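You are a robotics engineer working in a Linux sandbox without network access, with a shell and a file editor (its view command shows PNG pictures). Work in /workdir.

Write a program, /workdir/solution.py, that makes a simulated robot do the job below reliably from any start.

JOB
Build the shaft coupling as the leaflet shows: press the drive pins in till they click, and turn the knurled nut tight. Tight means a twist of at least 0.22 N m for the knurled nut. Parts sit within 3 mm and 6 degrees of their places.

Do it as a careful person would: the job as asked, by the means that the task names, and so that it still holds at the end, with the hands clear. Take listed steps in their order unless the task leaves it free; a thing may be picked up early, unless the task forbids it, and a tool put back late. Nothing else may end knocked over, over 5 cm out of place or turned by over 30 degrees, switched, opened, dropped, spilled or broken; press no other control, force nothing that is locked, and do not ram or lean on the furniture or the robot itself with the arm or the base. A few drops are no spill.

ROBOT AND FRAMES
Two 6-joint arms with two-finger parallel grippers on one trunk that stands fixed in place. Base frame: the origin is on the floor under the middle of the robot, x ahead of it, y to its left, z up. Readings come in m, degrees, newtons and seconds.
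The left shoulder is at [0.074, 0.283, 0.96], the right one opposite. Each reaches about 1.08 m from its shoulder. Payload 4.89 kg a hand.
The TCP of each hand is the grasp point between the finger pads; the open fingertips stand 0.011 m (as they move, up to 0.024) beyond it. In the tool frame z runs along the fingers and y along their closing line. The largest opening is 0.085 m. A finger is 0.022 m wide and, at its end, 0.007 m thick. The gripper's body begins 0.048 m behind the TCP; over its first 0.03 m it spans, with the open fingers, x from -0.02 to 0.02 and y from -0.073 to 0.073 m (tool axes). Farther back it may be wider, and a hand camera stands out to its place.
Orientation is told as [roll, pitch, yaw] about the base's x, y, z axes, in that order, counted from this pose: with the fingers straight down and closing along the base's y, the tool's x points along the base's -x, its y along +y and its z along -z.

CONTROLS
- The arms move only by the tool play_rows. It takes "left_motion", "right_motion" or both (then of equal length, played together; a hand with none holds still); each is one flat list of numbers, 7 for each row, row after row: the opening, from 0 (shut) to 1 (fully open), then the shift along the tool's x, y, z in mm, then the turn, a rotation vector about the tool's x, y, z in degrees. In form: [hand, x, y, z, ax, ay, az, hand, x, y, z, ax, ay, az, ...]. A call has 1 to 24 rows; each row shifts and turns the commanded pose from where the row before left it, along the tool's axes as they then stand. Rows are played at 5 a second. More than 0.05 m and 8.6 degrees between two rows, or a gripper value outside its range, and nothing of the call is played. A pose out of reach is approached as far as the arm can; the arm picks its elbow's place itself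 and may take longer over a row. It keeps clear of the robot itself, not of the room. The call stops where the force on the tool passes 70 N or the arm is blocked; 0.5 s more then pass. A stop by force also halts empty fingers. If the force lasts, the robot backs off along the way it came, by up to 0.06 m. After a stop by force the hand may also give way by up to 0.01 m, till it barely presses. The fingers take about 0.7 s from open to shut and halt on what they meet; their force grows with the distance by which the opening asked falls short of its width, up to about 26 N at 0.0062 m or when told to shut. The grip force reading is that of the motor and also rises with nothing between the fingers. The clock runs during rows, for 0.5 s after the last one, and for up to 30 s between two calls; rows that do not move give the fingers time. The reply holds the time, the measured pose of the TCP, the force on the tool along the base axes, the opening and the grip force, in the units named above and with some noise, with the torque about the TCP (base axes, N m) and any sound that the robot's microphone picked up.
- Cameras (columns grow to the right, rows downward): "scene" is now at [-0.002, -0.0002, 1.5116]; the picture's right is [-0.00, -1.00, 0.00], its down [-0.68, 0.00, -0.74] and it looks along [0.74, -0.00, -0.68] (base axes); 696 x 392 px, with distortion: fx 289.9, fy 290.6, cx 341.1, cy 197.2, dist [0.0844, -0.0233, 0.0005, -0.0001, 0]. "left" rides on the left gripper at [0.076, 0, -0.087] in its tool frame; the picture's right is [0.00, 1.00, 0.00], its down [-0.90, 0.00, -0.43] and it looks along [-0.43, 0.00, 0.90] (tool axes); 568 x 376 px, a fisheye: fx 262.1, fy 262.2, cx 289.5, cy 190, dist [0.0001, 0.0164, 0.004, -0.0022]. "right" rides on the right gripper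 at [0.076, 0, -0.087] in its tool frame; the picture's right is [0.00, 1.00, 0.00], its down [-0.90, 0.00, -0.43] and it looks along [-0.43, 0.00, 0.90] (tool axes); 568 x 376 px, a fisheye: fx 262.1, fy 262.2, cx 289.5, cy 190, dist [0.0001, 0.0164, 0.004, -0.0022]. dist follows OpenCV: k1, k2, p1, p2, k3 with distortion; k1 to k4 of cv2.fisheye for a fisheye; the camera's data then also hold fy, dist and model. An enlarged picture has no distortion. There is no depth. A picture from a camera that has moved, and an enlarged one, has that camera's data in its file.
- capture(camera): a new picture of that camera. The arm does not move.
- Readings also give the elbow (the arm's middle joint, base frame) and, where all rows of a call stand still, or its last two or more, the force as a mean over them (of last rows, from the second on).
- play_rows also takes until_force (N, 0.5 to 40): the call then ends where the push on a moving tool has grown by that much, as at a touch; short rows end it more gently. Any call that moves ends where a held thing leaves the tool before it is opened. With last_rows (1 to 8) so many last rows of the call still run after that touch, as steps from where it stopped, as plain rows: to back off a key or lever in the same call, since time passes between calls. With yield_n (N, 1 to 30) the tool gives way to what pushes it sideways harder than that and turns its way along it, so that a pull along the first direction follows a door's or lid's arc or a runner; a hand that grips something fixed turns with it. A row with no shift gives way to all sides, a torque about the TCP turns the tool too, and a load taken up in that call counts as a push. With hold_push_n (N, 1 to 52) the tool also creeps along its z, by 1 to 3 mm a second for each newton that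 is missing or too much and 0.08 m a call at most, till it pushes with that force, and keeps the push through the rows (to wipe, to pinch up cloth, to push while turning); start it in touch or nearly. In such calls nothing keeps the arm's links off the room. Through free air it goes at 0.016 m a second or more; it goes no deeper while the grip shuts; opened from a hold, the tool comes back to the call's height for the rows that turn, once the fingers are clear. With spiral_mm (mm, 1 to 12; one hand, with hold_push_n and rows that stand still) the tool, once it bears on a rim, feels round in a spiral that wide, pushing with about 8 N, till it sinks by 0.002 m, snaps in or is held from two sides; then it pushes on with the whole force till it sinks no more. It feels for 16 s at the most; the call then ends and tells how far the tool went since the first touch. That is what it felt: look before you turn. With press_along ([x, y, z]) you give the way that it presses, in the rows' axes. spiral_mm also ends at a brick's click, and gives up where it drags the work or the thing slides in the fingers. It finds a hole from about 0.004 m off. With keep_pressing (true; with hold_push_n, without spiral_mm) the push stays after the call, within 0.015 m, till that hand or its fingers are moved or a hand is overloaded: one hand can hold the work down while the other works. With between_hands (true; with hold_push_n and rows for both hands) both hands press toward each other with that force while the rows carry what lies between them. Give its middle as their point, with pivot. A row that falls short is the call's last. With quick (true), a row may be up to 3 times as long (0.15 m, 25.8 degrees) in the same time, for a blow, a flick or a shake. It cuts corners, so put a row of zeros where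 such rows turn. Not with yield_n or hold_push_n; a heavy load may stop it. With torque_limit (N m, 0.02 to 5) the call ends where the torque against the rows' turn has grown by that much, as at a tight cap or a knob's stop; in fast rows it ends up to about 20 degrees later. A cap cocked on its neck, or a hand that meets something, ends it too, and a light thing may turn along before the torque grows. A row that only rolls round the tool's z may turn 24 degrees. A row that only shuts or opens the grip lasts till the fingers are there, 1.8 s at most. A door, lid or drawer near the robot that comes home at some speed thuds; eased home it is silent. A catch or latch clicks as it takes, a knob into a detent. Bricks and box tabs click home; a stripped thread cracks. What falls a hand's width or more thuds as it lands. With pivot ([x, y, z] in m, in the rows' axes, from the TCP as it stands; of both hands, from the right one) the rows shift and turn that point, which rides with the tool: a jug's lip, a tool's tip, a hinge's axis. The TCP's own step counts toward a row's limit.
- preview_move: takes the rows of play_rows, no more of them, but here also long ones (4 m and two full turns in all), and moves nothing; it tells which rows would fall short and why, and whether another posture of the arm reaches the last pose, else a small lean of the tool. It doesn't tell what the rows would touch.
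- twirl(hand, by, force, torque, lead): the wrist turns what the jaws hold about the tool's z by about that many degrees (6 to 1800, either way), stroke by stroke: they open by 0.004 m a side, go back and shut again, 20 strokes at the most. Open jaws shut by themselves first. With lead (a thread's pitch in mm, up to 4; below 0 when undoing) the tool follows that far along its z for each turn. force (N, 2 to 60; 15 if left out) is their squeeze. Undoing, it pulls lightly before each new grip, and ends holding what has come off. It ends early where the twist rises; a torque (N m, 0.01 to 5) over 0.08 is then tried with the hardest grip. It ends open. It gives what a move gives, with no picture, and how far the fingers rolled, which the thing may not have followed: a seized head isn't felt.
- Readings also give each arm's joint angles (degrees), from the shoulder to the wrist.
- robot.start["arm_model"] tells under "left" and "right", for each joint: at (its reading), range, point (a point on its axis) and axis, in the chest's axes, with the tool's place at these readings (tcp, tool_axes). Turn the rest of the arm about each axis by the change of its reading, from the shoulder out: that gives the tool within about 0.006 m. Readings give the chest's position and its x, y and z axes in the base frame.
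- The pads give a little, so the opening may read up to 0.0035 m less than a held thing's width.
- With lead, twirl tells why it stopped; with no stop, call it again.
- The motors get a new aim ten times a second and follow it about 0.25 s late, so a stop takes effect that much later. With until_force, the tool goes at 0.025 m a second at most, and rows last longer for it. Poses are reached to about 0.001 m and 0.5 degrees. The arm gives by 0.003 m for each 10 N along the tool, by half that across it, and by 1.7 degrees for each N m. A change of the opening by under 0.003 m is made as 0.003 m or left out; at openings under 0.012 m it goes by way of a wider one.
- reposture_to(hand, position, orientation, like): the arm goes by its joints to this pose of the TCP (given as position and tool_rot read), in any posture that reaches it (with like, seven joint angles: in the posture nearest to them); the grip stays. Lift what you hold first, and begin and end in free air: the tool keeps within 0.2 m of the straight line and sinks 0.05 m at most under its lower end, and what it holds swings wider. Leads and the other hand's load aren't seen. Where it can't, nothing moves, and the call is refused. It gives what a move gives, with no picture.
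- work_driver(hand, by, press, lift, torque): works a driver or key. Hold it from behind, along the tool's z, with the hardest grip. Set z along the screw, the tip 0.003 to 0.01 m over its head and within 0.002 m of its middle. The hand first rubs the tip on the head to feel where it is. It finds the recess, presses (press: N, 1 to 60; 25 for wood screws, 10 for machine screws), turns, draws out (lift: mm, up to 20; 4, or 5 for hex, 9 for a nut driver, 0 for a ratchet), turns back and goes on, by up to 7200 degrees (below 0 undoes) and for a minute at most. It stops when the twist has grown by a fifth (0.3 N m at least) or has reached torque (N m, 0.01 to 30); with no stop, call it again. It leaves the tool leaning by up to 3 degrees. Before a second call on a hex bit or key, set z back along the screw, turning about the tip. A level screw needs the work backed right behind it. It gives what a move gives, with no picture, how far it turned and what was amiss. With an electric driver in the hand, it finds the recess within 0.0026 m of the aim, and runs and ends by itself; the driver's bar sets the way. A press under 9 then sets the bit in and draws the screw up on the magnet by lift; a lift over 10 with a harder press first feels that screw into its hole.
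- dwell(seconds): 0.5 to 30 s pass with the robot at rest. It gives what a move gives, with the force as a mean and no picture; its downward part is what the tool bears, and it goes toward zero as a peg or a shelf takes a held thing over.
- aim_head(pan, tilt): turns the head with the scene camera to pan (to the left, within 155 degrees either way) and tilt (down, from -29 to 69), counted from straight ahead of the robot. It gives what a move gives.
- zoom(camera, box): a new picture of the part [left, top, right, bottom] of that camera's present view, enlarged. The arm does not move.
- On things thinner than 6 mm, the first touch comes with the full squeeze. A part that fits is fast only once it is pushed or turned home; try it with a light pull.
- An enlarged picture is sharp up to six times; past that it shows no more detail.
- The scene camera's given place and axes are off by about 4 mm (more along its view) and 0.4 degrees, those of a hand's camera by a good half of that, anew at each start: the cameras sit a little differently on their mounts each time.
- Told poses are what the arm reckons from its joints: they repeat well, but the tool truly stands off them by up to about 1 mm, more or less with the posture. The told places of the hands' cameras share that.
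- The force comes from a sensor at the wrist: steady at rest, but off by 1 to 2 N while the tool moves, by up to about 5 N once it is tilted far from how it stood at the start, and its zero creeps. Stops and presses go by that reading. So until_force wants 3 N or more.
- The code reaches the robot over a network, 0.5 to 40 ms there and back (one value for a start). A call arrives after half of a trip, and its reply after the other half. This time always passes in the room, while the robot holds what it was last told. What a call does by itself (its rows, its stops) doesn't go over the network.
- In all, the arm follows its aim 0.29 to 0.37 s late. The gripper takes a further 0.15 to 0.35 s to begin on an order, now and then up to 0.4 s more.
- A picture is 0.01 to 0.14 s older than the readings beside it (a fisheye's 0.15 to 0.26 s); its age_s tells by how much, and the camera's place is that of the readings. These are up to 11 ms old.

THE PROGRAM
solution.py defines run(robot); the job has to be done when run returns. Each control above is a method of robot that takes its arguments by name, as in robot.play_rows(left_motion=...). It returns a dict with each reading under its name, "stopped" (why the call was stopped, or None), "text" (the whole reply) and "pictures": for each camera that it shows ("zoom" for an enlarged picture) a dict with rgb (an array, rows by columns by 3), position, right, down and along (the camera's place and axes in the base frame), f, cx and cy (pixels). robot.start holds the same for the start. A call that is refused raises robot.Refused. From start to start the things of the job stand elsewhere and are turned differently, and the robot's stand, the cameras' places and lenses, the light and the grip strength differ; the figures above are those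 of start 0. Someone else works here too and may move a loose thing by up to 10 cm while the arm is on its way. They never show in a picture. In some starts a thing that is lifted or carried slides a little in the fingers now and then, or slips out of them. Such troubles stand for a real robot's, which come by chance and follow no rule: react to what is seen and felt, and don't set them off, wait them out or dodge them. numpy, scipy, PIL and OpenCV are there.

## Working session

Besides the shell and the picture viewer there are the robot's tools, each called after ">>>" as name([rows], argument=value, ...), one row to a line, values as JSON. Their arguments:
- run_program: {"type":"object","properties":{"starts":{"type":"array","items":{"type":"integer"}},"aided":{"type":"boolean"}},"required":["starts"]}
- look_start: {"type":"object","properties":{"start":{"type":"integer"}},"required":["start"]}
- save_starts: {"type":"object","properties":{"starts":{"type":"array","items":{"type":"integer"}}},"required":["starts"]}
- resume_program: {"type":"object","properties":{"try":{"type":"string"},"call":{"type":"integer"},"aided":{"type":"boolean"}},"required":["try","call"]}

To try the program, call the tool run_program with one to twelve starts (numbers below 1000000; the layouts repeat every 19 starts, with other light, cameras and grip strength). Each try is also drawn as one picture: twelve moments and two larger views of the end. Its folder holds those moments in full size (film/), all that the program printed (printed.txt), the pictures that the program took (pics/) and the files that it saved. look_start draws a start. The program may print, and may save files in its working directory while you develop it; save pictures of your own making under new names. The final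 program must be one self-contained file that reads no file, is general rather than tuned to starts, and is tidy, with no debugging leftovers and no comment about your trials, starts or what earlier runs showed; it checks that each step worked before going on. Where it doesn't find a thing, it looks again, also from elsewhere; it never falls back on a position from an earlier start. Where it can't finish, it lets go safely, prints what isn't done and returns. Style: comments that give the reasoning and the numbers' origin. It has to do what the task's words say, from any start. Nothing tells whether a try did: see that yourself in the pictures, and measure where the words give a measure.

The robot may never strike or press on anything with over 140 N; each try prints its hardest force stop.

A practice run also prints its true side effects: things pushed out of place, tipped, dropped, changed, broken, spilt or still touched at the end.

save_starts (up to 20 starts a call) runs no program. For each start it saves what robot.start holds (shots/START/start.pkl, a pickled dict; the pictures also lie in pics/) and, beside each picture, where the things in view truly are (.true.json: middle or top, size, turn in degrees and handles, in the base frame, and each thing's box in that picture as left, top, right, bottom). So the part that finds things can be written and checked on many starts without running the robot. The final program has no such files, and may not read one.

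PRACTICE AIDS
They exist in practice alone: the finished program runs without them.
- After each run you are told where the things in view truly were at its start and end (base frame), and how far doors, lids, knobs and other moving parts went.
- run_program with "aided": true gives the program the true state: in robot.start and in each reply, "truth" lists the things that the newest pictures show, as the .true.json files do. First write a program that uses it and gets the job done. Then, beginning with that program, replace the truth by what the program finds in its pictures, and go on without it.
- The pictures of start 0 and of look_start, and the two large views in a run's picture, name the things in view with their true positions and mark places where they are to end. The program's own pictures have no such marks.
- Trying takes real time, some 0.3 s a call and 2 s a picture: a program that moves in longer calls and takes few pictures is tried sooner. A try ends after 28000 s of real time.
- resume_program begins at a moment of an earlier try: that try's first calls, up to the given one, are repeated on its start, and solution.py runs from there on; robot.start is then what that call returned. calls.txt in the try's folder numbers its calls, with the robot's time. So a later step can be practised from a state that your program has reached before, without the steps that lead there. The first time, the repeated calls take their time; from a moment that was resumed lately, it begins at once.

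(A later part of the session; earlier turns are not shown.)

```bash
cd /workdir && cat src/a_geometry.py src/b_vision.py
```

```text
"""Builds the pin and bush coupling in the leaflet's order: six drive pins, six rubber bushes, the
spacer ring, the hub flange, the collared bush, the thick washer and the knurled nut.

All parts are turned parts, so each is known by its profile and is found by laying that profile's edges
on a picture's. The head's camera maps the bench. A hand's camera then measures each part three times:
before it is gripped, in the fingers just over its seat, and on its seat. A part that is not where it
should be at any of these looks is searched for and taken again.

Lengths are in metres and angles in degrees, unless a comment says mm. Poses are 4 x 4 matrices in the
robot's base frame.
"""

import copy
import functools
import itertools
from collections import namedtuple

import cv2
import numpy as np
from scipy.optimize import least_squares
from scipy.spatial.transform import Rotation

MM = 1e-3
X, Y, Z = np.eye(3)
HANDS = ("left", "right")
FINGERS_DOWN = np.diag([-1.0, 1.0, -1.0])  # the tool's axes at roll = pitch = yaw = 0


class Unfinished(Exception):
    """The job cannot go on; the text says why."""


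# ---------------------------------------------------------------- poses


def unit(v):
    return v / np.maximum(np.linalg.norm(v, axis=-1, keepdims=True), 1e-12)


def heading(degrees):
    return np.array([np.cos(np.radians(degrees)), np.sin(np.radians(degrees)), 0.0])


def azimuth(v):
    return np.degrees(np.arctan2(v[1], v[0]))


def wrap(degrees, period=360.0):
    return (degrees + period / 2) % period - period / 2


def rot(vector):
    """Rotation matrix of a rotation vector in degrees."""
    return cv2.Rodrigues(np.radians(np.asarray(vector, float)))[0]


def rotvec(R):
    return Rotation.from_matrix(R).as_rotvec(degrees=True)


def swing(a, b):
    """The shortest rotation from direction a to direction b."""
    axis = np.cross(a, b)
    return rot(unit(axis) * np.degrees(np.arctan2(np.linalg.norm(axis), a @ b)))


def pose(p=(0, 0, 0), R=np.eye(3)):
    T = np.eye(4)
    T[:3, :3], T[:3, 3] = R, p
    return T


def inverse(T):
    return pose(-T[:3, :3].T @ T[:3, 3], T[:3, :3].T)


def apply(T, points):
    return points @ T[:3, :3].T + T[:3, 3]


def shifted(T, by):
    return pose(T[:3, 3] + by, T[:3, :3])


def turned(T, R, about):
    return pose(about + R @ (T[:3, 3] - about), R @ T[:3, :3])


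def gap(a, b):
    """Level distance between two points."""
    return float(np.hypot(a[0] - b[0], a[1] - b[1]))


# ---------------------------------------------------------------- solids


class Box:
    def __init__(self, T, half):
        self.T, self.half = T, np.asarray(half, float)
        self.middle, self.radius = T[:3, 3], float(np.linalg.norm(self.half))

    @classmethod
    def between(cls, low, high):
        low, high = np.array(low) * MM, np.array(high) * MM
        return cls(pose((low + high) / 2), np.abs(high - low) / 2)

    def moved(self, T):
        return Box(T @ self.T, self.half)

    def distance(self, points):
        d = np.abs((points - self.middle) @ self.T[:3, :3]) - self.half
        return np.linalg.norm(np.maximum(d, 0), axis=-1) + np.minimum(d.max(-1), 0)

    def hides(self, points, eye):
        start = (points - self.middle) @ self.T[:3, :3]
        way = (eye - points) @ self.T[:3, :3] + 1e-12
        a, b = (-self.half - start) / way, (self.half - start) / way
        enter, leave = np.minimum(a, b).max(1), np.maximum(a, b).min(1)
        return (enter < leave) & (leave > 0) & (enter < 1)

    def hulls(self, grow=0.0):
        return [apply(self.T, np.array(list(itertools.product((-1, 1), repeat=3))) * (self.half + grow))]

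    def skin(self, spacing):
        grid = np.stack(np.meshgrid(*[np.linspace(-h, h, int(2 * h / spacing) + 2) for h in self.half]), -1)
        grid = grid.reshape(-1, 3)
        return apply(self.T, grid[(np.abs(grid) > self.half - 1e-9).any(1)])


def circle(radius, z, n, x=0.0, y=0.0):
    """Points on a level circle, and its tangents there."""
    a = np.linspace(0, 2 * np.pi, n, endpoint=False)
    return (np.c_[x + radius * np.cos(a), y + radius * np.sin(a), np.full(n, z)],
            np.c_[-np.sin(a), np.cos(a), np.zeros(n)])


HOLE_CIRCLE = 44 * MM  # radius on which the base's and the hub's six holes lie


class Shape:
    """A turned part. Each profile lists (height, radius) in mm from the foot up: the outside,
    the bore, and the mouths of the six holes."""

    def __init__(self, outer, bore=(), holes=()):
        self.outer, self.bore, self.holes = (np.reshape(p, (-1, 2)) * MM for p in (outer, bore, holes))
        self.foot, self.top = self.outer[0, 0], self.outer[-1, 0]
        self.radius = self.outer[:, 1].max()
        self.walls = [(z0, z1, r0) for (z0, r0), (z1, r1) in zip(self.outer, self.outer[1:]) if r0 == r1]
        # For distances the part is a stack of drums that take in the chamfers at their ends.
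        self.drums = [(max(self.foot, z0 - c0), min(self.top, z1 + c1), r) for z0, z1, r in self.walls
                      for c0, c1 in [(self._chamfer(z0, r, -1), self._chamfer(z1, r, 1))]]
        # Every corner of a profile is a circular edge between two faces.
        lines = [(np.zeros(3), self.outer, 1), (np.zeros(3), self.bore, -1)]
        lines += [(HOLE_CIRCLE * heading(60 * k), self.holes, -1) for k in range(6)]
        edges = []
        for centre, profile, way in lines:
            steps = unit(np.diff(profile, axis=0))
            faces = [(-1, 0) if profile is not self.holes else (0, way), *(way * np.c_[-steps[:, 1], steps[:, 0]]), (1, 0)]
            for k, (z, r) in enumerate(profile):
                outward, tangents = circle(1, 0, int(np.clip(r / (0.18 * MM), 28, 100)))
                edges.append((centre + r * outward + z * Z, tangents,
                              np.stack([up * Z + out * outward for up, out in faces[k:k + 2]], 1)))
        self.points, self.tangents, self.faces = (np.concatenate(e) for e in zip(*edges))
        self.skin = np.vstack([circle(r, z, int(8 + r / MM))[0] for z0, z1, r in self.drums
                               for z in np.linspace(z0, z1, int((z1 - z0) / (8 * MM)) + 2)])

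    def _chamfer(self, z, r, way):
        k = int(np.flatnonzero((self.outer[:, 0] == z) & (self.outer[:, 1] == r))[0]) + way
        return abs(self.outer[k, 0] - z) if 0 <= k < len(self.outer) else 0.0

    def contains(self, points):
        """Which points lie in the material, by more than a hair."""
        hair = 0.04 * MM
        r, z = np.hypot(points[..., 0], points[..., 1]), points[..., 2]
        heights = self.outer[:, 0] + 1e-9 * np.arange(len(self.outer))
        limit = np.minimum(*(np.interp(z + d, heights, self.outer[:, 1], 0, 0) for d in (-hair, hair)))
        inside = r < limit - hair
        if len(self.bore):
            inside &= r > np.interp(z, *self.bore.T) + hair
        if len(self.holes):
            a = np.radians(wrap(np.degrees(np.arctan2(points[..., 1], points[..., 0])), 60))
            inside &= np.hypot(r * np.cos(a) - HOLE_CIRCLE, r * np.sin(a)) > np.interp(z, *self.holes.T) + hair
        return inside

    def edges(self, eye):
        """Points and tangents of all circular edges and of the walls' outlines as seen from eye,
        and which of them are contours: there the surface turns out of sight."""
        points, tangents = [self.points], [self.tangents]
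        for z0, z1, r in self.walls:
            if np.hypot(*eye[:2]) > r:
                # Seen nearly end on, a wall's outline is short in the picture and counts for little.
                z = np.linspace(z0, z1, 2 + int((z1 - z0) / MM * np.hypot(*unit(eye)[:2])))
                for side in (-1, 1):
                    a = azimuth(eye) + side * np.degrees(np.arccos(r / np.hypot(*eye[:2])))
                    points.append(r * heading(a) + z[:, None] * Z)
                    tangents.append(np.tile(Z, (len(z), 1)))
        contour = np.ones(sum(map(len, points)), bool)
        contour[:len(self.points)] = (self.faces * (eye - self.points)[:, None]).sum(2).prod(1) < 0
        return np.vstack(points), np.vstack(tangents), contour


def ring(radius, height, chamfer, bore, lead):
    return Shape([(0, radius - chamfer), (chamfer, radius), (height - chamfer, radius), (height, radius - chamfer)],
                 [(0, bore + lead), (lead, bore), (height - lead, bore), (height, bore + lead)])


# The parts' profiles, measured in enlarged pictures of the hand cameras. The base's heights
# count from the face of its flange.
SHAPES = {
    "base": Shape([(-18, 61), (-17, 62), (-1, 62), (0, 61), (0, 10), (50, 10), (52, 8), (52, 6), (71.5, 6),
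                   (72.5, 5), (75, 5)], holes=[(-0.8, 5.3), (0, 6.1)]),
    "drive pin": Shape([(0, 4), (1, 5), (12, 5), (12, 7.6), (12.4, 8), (15.6, 8), (16, 7.6), (16, 6), (38, 6),
                        (40, 4)]),
    "rubber bush": ring(11, 22, 1.5, 6.3, 1),
    "spacer ring": ring(19, 10, 0.6, 10.3, 1),
    "hub flange": Shape([(0, 61.4), (0.6, 62), (11.4, 62), (12, 61.4), (12, 25), (13, 24), (35, 24), (36, 23)],
                        [(0, 15.8), (1.5, 14.3), (35.2, 14.3), (36, 15.1)], [(11.4, 11.5), (12, 12.1)]),
    "collared bush": Shape([(0, 13), (1, 14), (30, 14), (30, 19.4), (30.6, 20), (37.4, 20), (38, 19.4)],
                           [(0, 11.5), (1.2, 10.3), (37.4, 10.3), (38, 10.9)]),
    "thick washer": ring(18, 9, 0.6, 6.4, 1),
    "knurled nut": ring(16.7, 16, 1.1, 6.2, 0.6),
}


class Part:
    """A turned part at a pose whose z runs from its foot to its top. A perched part rests on or
    against something else, not flat on the bench; a cramped one has no room for the usual grip."""

    def __init__(self, kind, T, perched=False):
        self.kind, self.shape, self.T = kind, SHAPES[kind], T
        self.perched = self.cramped = perched
        self.radius = float(np.hypot(self.shape.radius, (self.shape.top - self.shape.foot) / 2))

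    @property
    def foot(self):
        return self.T[:3, 3]

    @property
    def axis(self):
        return self.T[:3, 2]

    @property
    def middle(self):
        return self.foot + self.axis * (self.shape.foot + self.shape.top) / 2

    def moved(self, T):
        return Part(self.kind, T @ self.T, self.perched)

    def is_like(self, other):
        return self.kind == other.kind and gap(self.middle, other.middle) < 0.012 and abs(self.axis @ other.axis) > 0.95

    def skin(self):
        return apply(self.T, self.shape.skin)

    def lowest(self):
        return self.foot[2] + min(z * self.axis[2] - r * np.hypot(*self.axis[:2]) for z, r in self.shape.outer)

    def hulls(self, grow=0.0):
        return [apply(self.T, np.vstack([circle(r + grow, z, 24)[0] for z in (z0 - grow, z1 + grow)]))
                for z0, z1, r in self.shape.drums]

    def distance(self, points):
        local = (points - self.foot) @ self.T[:3, :3]
        r, z = np.hypot(local[..., 0], local[..., 1]), local[..., 2]
        best = np.inf
        for z0, z1, radius in self.shape.drums:
            a, b = r - radius, np.maximum(z0 - z, z - z1)
            best = np.minimum(best, np.hypot(np.maximum(a, 0), np.maximum(b, 0)) + np.minimum(np.maximum(a, b), 0))
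        return best

    def hides(self, points, eye):
        """Walks each line of sight through the part's bounding sphere, finely at first."""
        way = unit(eye - points)
        along = ((self.middle - points) * way).sum(1)
        reach2 = self.radius ** 2 - ((self.middle - points) ** 2).sum(1) + along ** 2
        reach = np.sqrt(np.maximum(reach2, 0))
        near = (reach2 > 0) & (along + reach > 0)
        t0, t1 = np.maximum(along - reach, 0)[near, None], (along + reach)[near, None]
        t = t0 + (t1 - t0) * np.linspace(0.03, 1, 36) ** 2
        walk = points[near, None] + way[near, None] * t[..., None]
        hidden = np.zeros(len(points), bool)
        hidden[near] = self.shape.contains((walk - self.foot) @ self.T[:3, :3]).any(1)
        return hidden


def is_threaded_on(part, thing):
    """Whether the part has entered the thing's bore or one of its holes, which distance() takes for solid."""
    if not isinstance(thing, Part) or part.axis @ thing.axis < 0.985:
        return False
    holes = [HOLE_CIRCLE * heading(60 * k) for k in range(6) if len(thing.shape.holes)]
    return any(gap(part.foot, mouth) < 4 * MM for mouth in apply(thing.T, np.array([np.zeros(3), *holes])))


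def distances(points, things, most):
    """The least distance from the points to each of the things, up to most."""
    low, high = points.min(0), points.max(0)
    return [min(most, thing.distance(points).min())
            if np.linalg.norm(thing.middle - np.clip(thing.middle, low, high)) < thing.radius + most else most
            for thing in things]


def clearance(points, things, most=0.05):
    return min([most, *distances(points, things, most)])


# ---------------------------------------------------------------- the hand

FULL_OPENING = 0.085


def tip_reach(opening):
    """How far the fingertips stand beyond the TCP: they swing on links of 57.5 mm, which gives
    the 11 mm (open) to 24 mm that the manual names."""
    return np.sqrt(0.0575 ** 2 - (opening / 2 - 0.0057) ** 2) - 0.033


def hand_boxes(opening):
    """The gripper in its tool frame (mm; from the manual, and from side views of the hand)."""
    w, tip = opening / 2 / MM, tip_reach(opening) / MM

    def link(y0, z0, y1, z1, half_width):
        R = rot(X * -np.degrees(np.arctan2(y1 - y0, z1 - z0)))
        return Box(pose(np.array([0, y0 + y1, z0 + z1]) / 2 * MM, R),
                   np.array([half_width, 6, np.hypot(y1 - y0, z1 - z0) / 2]) * MM)

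    finger = [Box.between((-11, w, tip - 37.5), (11, w + 7, tip)),  # pad
              Box.between((-7.5, w + 7, tip - 40), (7.5, w + 13.5, tip - 6)),  # its backing
              Box.between((-13.5, w + 1, tip - 57), (13.5, w + 31, tip - 39)),  # knuckle
              link(13, -82, w + 6, tip - 52, 19.5), link(61, -84, w + 25, tip - 51, 13.5)]
    body = [Box.between((-18, -25, -70), (18, 25, -48)), Box.between((-18, -62, -100), (18, 62, -66)),
            Box.between((-52, -16, -120), (-30, 16, -82)),  # plug housing
            Box(pose(np.array([82, 0, -98]) * MM, rot(Y * -25.5)), np.array([17, 17, 17]) * MM),  # camera
            Box.between((35, -6, -120), (72, 6, -98))]  # its bracket
    return finger + [box.moved(pose(R=rot(Z * 180))) for box in finger] + body


OPEN_HAND = hand_boxes(FULL_OPENING)


class HandModel:
    """Point clouds of the gripper's surface, kept by opening to the millimetre."""

    clouds = {}

    @classmethod
    def points(cls, opening):
        key = round(opening / MM)
        if key not in cls.clouds:
            boxes = hand_boxes(key * MM)
            fine = [box.skin(6 * MM) for k, box in enumerate(boxes) if k in (0, 1, 5, 6)]
            coarse = [box.skin(13 * MM) for k, box in enumerate(boxes) if k not in (0, 1, 5, 6)]
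            barrel = [circle(38 * MM, z * MM, 16)[0] for z in range(-98, -243, -16)]
            cls.clouds[key] = np.vstack(fine), np.vstack(coarse + barrel)
        return cls.clouds[key]


class Kinematics:
    """Closed-form joints of one arm, in the posture in which the arms stand: elbow up, wrist
    behind the hand. The lengths come from the robot's own arm model."""

    def __init__(self, start, hand):
        model = start["arm_model"][hand]
        point, axis = np.array(model["point"]), np.array(model["axis"])
        self.root = point[0] + start["chest position"]
        self.side = -np.sign(axis[0][2])  # the two arms mirror each other
        self.limits = np.array(model["range"])[[0, 1, 3, 4, 5, 6]]
        across = axis[1]
        self.upper = np.linalg.norm(np.cross(point[3] - point[1], across))
        self.fore = np.linalg.norm(np.cross(point[4] - point[3], across))
        self.offset = (point[5] - point[0]) @ across
        self.elbow_offset = (point[4] - point[0]) @ across
        self.wrist = abs((point[6] - point[5]) @ axis[5])
        self.hand = abs((np.array(model["tcp"]) - point[5]) @ axis[6])

    def solve(self, T, margin=1.0):
        """(joint angles, centres of the wrist's and forearm's housings), or None. With margin 1
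        the elbow stays bent by 16 degrees and every joint 8 degrees off its stops."""
        z = T[:3, 2]
        wrist = T[:3, 3] - self.hand * z
        d = wrist - self.root
        if np.hypot(d[0], d[1]) < 0.25:
            return None
        plane = azimuth(d) - np.degrees(np.arcsin(self.offset / np.hypot(d[0], d[1])))
        out, across = heading(plane), heading(plane + 90)
        if abs(z @ across) > 0.9:  # too near the wrist's singular posture
            return None
        link = unit(np.cross(z, across))
        r, h = (d - self.wrist * link) @ out, (d - self.wrist * link)[2]
        cos_elbow = (r * r + h * h - self.upper ** 2 - self.fore ** 2) / (2 * self.upper * self.fore)
        if cos_elbow > np.cos(np.radians(16 * margin)):
            return None
        elbow = np.arccos(max(cos_elbow, -1))
        shoulder = np.arctan2(r, h) - np.arctan2(self.fore * np.sin(elbow), self.upper + self.fore * cos_elbow)
        q = np.degrees([-self.side * np.radians(plane), shoulder, elbow,
                        shoulder + elbow + np.arctan2(link[2], link @ out),
                        np.pi / 2 + self.side * np.arcsin(z @ across),
                        self.side * np.arctan2(np.cross(link, T[:3, 0]) @ z, -link @ T[:3, 0])])
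        if (q < self.limits[:, 0] + 8 * margin).any() or (q > self.limits[:, 1] - 8 * margin).any():
            return None
        first = wrist - self.wrist * link
        beside = first + (self.elbow_offset - self.offset) * across
        if q[4] > 100:  # the wrist folds the hand back beside its own housing, of some 65 mm radius
            housing = apply(inverse(T), np.linspace(first, beside + 0.06 * unit(beside - first), 8))
            if clearance(housing, OPEN_HAND, 0.1) < 0.095:
                return None
        bend = self.root + self.elbow_offset * across + self.upper * (np.sin(shoulder) * out + np.cos(shoulder) * Z)
        return q, np.vstack([wrist, first, (first + beside) / 2, np.linspace(beside, bend, 5)])


# ---------------------------------------------------------------- pictures


def sample(image, pixels):
    """Bilinear look-up of an image at pixels (..., 2)."""
    flat = np.ascontiguousarray(pixels.reshape(-1, pixels.shape[-2], 2), np.float32)
    return cv2.remap(image, flat, None, cv2.INTER_LINEAR).reshape(pixels.shape[:-1] + image.shape[2:])


def stitch(overview, tiles, f):
    """Lays enlarged pictures of a camera at rest into its overview, at focal length f. Each was
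    exposed by itself, so each is brought to the overview's brightness."""
    centre = np.array([overview["cx"], overview["cy"]]) * f / overview["f"]
    size = tuple(int(n * f / overview["f"]) for n in overview["rgb"].shape[1::-1])

    def spread(picture):
        scale = f / picture["f"]
        M = np.c_[scale * np.eye(2), centre - scale * np.array([picture["cx"], picture["cy"]])]
        return cv2.warpAffine(np.float32(picture["rgb"]), M, size, borderValue=(np.nan,) * 3)

    rgb = whole = np.nan_to_num(spread(overview))
    for tile in map(spread, tiles):
        gain = np.nanmedian(((whole + 1) / (tile + 1))[::5, ::5], axis=(0, 1))
        rgb = np.where(np.isnan(tile), rgb, tile * gain)
    return dict(overview, rgb=rgb, f=f, cx=centre[0], cy=centre[1])


def shrunk(picture, f):
    """The picture at focal length f, if it is larger than that."""
    scale = min(f / picture["f"], 1.0)
    rgb = cv2.resize(np.float32(picture["rgb"]), None, fx=scale, fy=scale, interpolation=cv2.INTER_AREA)
    cx, cy = ((picture[key] + 0.5) * scale - 0.5 for key in ("cx", "cy"))
    return dict(picture, rgb=rgb, f=picture["f"] * scale, cx=cx, cy=cy)


def gradient_tensor(image):
    """(xx, xy, yy) of the gradient over all channels, and the level of the grain: most of a picture
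    is plain, so its median gradient is grain."""
    gx, gy = cv2.Sobel(image, -1, 1, 0) / 8, cv2.Sobel(image, -1, 0, 1) / 8
    xx, xy, yy = (gx * gx).sum(2), (gx * gy).sum(2), (gy * gy).sum(2)
    return np.dstack([xx, xy, yy]), 4 * float(np.median(xx + yy)) + 1.5


def morph(mask, operation, pixels):
    size = 2 * int(round(pixels / 2)) + 1
    return cv2.morphologyEx(mask.astype(np.uint8), operation, np.ones((size, size), np.uint8)) > 0


def largest_patch(mask):
    """The pixels (column, row) of the largest connected patch of a mask."""
    count, labels, stats, _ = cv2.connectedComponentsWithStats(mask.astype(np.uint8))
    if count < 2:
        return np.zeros((0, 2), int)
    return np.argwhere(labels == 1 + stats[1:, cv2.CC_STAT_AREA].argmax())[:, ::-1]


def hull(points):
    return cv2.convexHull(np.ascontiguousarray(points[:, :2], np.float32))[:, 0]


class View:
    """An enlarged (hence undistorted) picture, with its camera and its edge maps."""

    def __init__(self, picture, mount=np.eye(4), hiders=()):
        self.rgb = np.asarray(picture["rgb"], np.float32)
        self.f, self.centre = picture["f"], np.array([picture["cx"], picture["cy"]])
        axes = np.array([picture["right"], picture["down"], picture["along"]]).T
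        self.told = pose(picture["position"], Rotation.from_matrix(axes).as_matrix())
        self.set_mount(mount)
        self.hiders = list(hiders)
        self.hue = None  # masks by name, once a survey has judged the colours
        smooth = cv2.GaussianBlur(self.rgb, (0, 0), 1.0)
        self.tensor, self.grain = gradient_tensor(smooth)
        # For finding things, a wider blur is taken off, which drops the soft shadows, and hue is
        # stressed: polished steel differs from the bench in hue more surely than in brightness.
        steps = (smooth - 0.6 * cv2.GaussianBlur(self.rgb, (0, 0), 4.0)) @ np.float32(3.5 * np.eye(3) - 2.5 / 3)
        tensor, grain = gradient_tensor(steps)
        xx, xy, yy = np.moveaxis(tensor, -1, 0)
        # Edges well above the grain count alike: (cos, sin) of twice their normal's angle.
        self.lines = np.dstack([xx - yy, 2 * xy]) / (xx + yy + grain + 10)[..., None]
        self.soft_lines = cv2.GaussianBlur(self.lines, (0, 0), 1.0)

    def set_mount(self, mount):
        """mount: the camera's true pose within its told one."""
        self.T = self.told @ mount
        self.eye = self.T[:3, 3]

    def project(self, points):
        local = (points - self.eye) @ self.T[:3, :3]
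        return local[..., :2] / np.maximum(local[..., 2:], 1e-3) * self.f + self.centre

    def on_plane(self, pixels, height):
        way = (np.asarray(pixels, float) - self.centre) / self.f @ self.T[:3, :2].T + self.T[:3, 2]
        return self.eye + way * (height - self.eye[2]) / np.minimum(way[..., 2:], -1e-3)

    def pixel_size(self, point):
        return float((point - self.eye) @ self.T[:3, 2]) / self.f

    def shows(self, points, hiders=(), border=4):
        pixels = self.project(points)
        seen = ((pixels > border) & (pixels < np.array(self.rgb.shape[1::-1]) - 1 - border)).all(1)
        for thing in [*self.hiders, *hiders]:
            seen[seen] = ~thing.hides(points[seen], self.eye)
        return seen

    def cover(self, things, grow=0.0):
        """The mask of what the things, grown by so much, cover in the picture."""
        mask = np.zeros(self.rgb.shape[:2], np.uint8)
        for thing in things:
            for points in thing.hulls(grow):
                # What reaches behind the camera is cut off 1 cm before it.
                depth = (points - self.eye) @ self.T[:3, 2] - 0.01
                front = depth > 0
                share = depth[front, None] / (depth[front, None] - depth[~front])
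                cuts = points[front, None] + (points[~front] - points[front, None]) * share[..., None]
                if front.any():
                    pixels = self.project(np.vstack([points[front], cuts.reshape(-1, 3)]))
                    cv2.fillConvexPoly(mask, np.int32(hull(pixels).round()), 1)
        return mask > 0

    def outline(self, parts, hiders=(), stride=1):
        """The visible edge points of the parts, the edges' normals in the picture, and weights:
        a contour always shows, a crease only where its faces are lit differently."""
        edges = []
        for part in parts:
            points, tangents, contour = part.shape.edges(apply(inverse(part.T), self.eye))
            edges.append((apply(part.T, points), tangents @ part.T[:3, :3].T, np.where(contour, 1, 0.2)))
        points, tangents, weights = (np.concatenate(e)[::stride] for e in zip(*edges))
        seen = self.shows(points, [*hiders, *parts])
        points, tangents = points[seen], tangents[seen]
        along = unit(self.project(points + 0.01 * MM * tangents) - self.project(points))
        return points, np.c_[-along[:, 1], along[:, 0]], weights[seen]

    def without(self, parts):
        """The view with the edges of these parts wiped off its maps."""
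        points, normals, _ = self.outline(parts)
        view, keep = copy.copy(self), np.ones(self.rgb.shape[:2], np.uint8)
        for point, (x, y) in zip(points, normals):
            ends = self.project(point) + np.array([[-y, x], [y, -x]]) * 2 * MM / self.pixel_size(point)
            cv2.line(keep, *(tuple(int(round(v)) for v in end) for end in ends), 0, 3)
        view.lines, view.soft_lines = self.lines * keep[..., None], self.soft_lines * keep[..., None]
        return view

    @staticmethod
    def agreement(pixels, normals, weights, lines):
        """Mean agreement, -1 to 1, of the picture's edges with the expected ones."""
        doubled = np.c_[normals[:, 0] ** 2 - normals[:, 1] ** 2, 2 * normals[:, 0] * normals[:, 1]]
        return (sample(lines, pixels) * np.float32(doubled * weights[:, None])).sum((-2, -1)) / weights.sum()

    def score(self, parts, hiders=()):
        points, normals, weights = self.outline(parts, hiders)
        return float(self.agreement(self.project(points), normals, weights, self.lines)) if len(points) > 20 else 0.0

    def search(self, parts, span, hiders=(), ways=(X, Y), tint=None):
        """(score, shift): the shift along two ways, within span, that best lays the parts' edges on
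        the picture's, and, given a map of their hue (0 to 1), the parts on that hue."""
        points, normals, weights = self.outline(parts, hiders, 1 + sum(len(p.shape.points) for p in parts) // 400)
        if len(points) < 15:
            return -1.0, np.zeros(3)
        pixels, grids = self.project(points), []
        rates = [(self.project(points + way * MM) - pixels) / MM for way in ways]
        for rate in rates:
            n = int(span * np.linalg.norm(rate, axis=1).mean() / 2) + 1  # steps of two pixels
            grids.append(np.linspace(-span, span, 2 * min(n, 45) + 1))
        shifts = np.stack(np.meshgrid(*grids), -1).reshape(-1, 2)
        moved = np.float32(pixels) + np.tensordot(np.float32(shifts), np.float32(rates), 1)
        scores = self.agreement(moved, normals, weights, self.soft_lines)
        if tint is not None:
            scores += 0.5 * sample(tint, 0.7 * moved + 0.3 * moved.mean(1, keepdims=True)).mean(1)
        return float(scores.max()), shifts[scores.argmax()] @ np.array(ways)

    def match(self, points, normals, reach):
        """For each edge point the nearest strong edge along its normal: (found, pixels)."""
        steps = np.arange(-reach, reach + 0.1, 0.5)
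        pixels = self.project(points)
        xx, xy, yy = np.moveaxis(sample(self.tensor, pixels[:, None] + normals[:, None] * steps[:, None]), -1, 0)
        nx, ny = normals[:, :1], normals[:, 1:]
        power = xx * nx * nx + 2 * xy * nx * ny + yy * ny * ny
        strength = np.sqrt(np.maximum(power, 0))
        a, b, c = strength[:, :-2], strength[:, 1:-1], strength[:, 2:]
        peak = (b > a) & (b >= c) & (power > np.maximum(self.grain, 0.7 * (xx + yy)))[:, 1:-1]
        k = np.argmax(peak * np.sqrt(b) * np.exp(-(steps[1:-1] / reach) ** 2), 1)
        a, b, c, found = (v[np.arange(len(k)), k] for v in (a, b, c, peak))
        offset = steps[k + 1] + 0.25 * (a - c) / np.minimum(a - 2 * b + c, -1e-6)
        return found, pixels + normals * offset[:, None]

    def refine(self, parts, slack, hiders=(), frame=np.eye(3), about=None):
        """The rigid motion that fits the parts' edges to the picture. slack: how far the parts may
        be off along (mm) and about (degrees) the frame's axes; 0 locks that freedom."""
        slack, total = np.asarray(slack, float), np.eye(4)
        free = np.flatnonzero(slack)
        about = parts[0].middle if about is None else about

        def motion(x):
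            full = np.zeros(6)
            full[free] = x
            return shifted(turned(np.eye(4), rot(frame @ full[3:]), about), frame @ full[:3] * MM)

        x = np.zeros(len(free))
        for reach in (4, 3, 2, 2):
            points, normals, _ = self.outline([part.moved(total) for part in parts], hiders)
            if len(points) < 20:
                break
            found, pixels = self.match(points, normals, reach)
            rest, pixels, normals = apply(inverse(total), points[found]), pixels[found], normals[found]
            x = robust_fit(lambda v: ((self.project(apply(motion(v), rest)) - pixels) * normals).sum(1),
                           x, slack[free], reach / 4)
            total = motion(x)
        return total


def robust_fit(errors, x, slack, spread):
    """Gauss-Newton with Cauchy weights on errors(x), in pixels; slack holds x near 0. Neighbouring
    edge points err together, so they are weighed as if good to 2 pixels each."""
    for _ in range(6):
        e = errors(x)
        J = np.transpose([(errors(x + 0.01 * d) - e) / 0.01 for d in np.eye(len(x))])
        weight = 0.25 / (1 + (e / spread) ** 2)
        x = x - np.linalg.solve(J.T @ (J * weight[:, None]) + np.diag(slack ** -2.0),
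                                J.T @ (weight * e) + x / slack ** 2)
    return x
```

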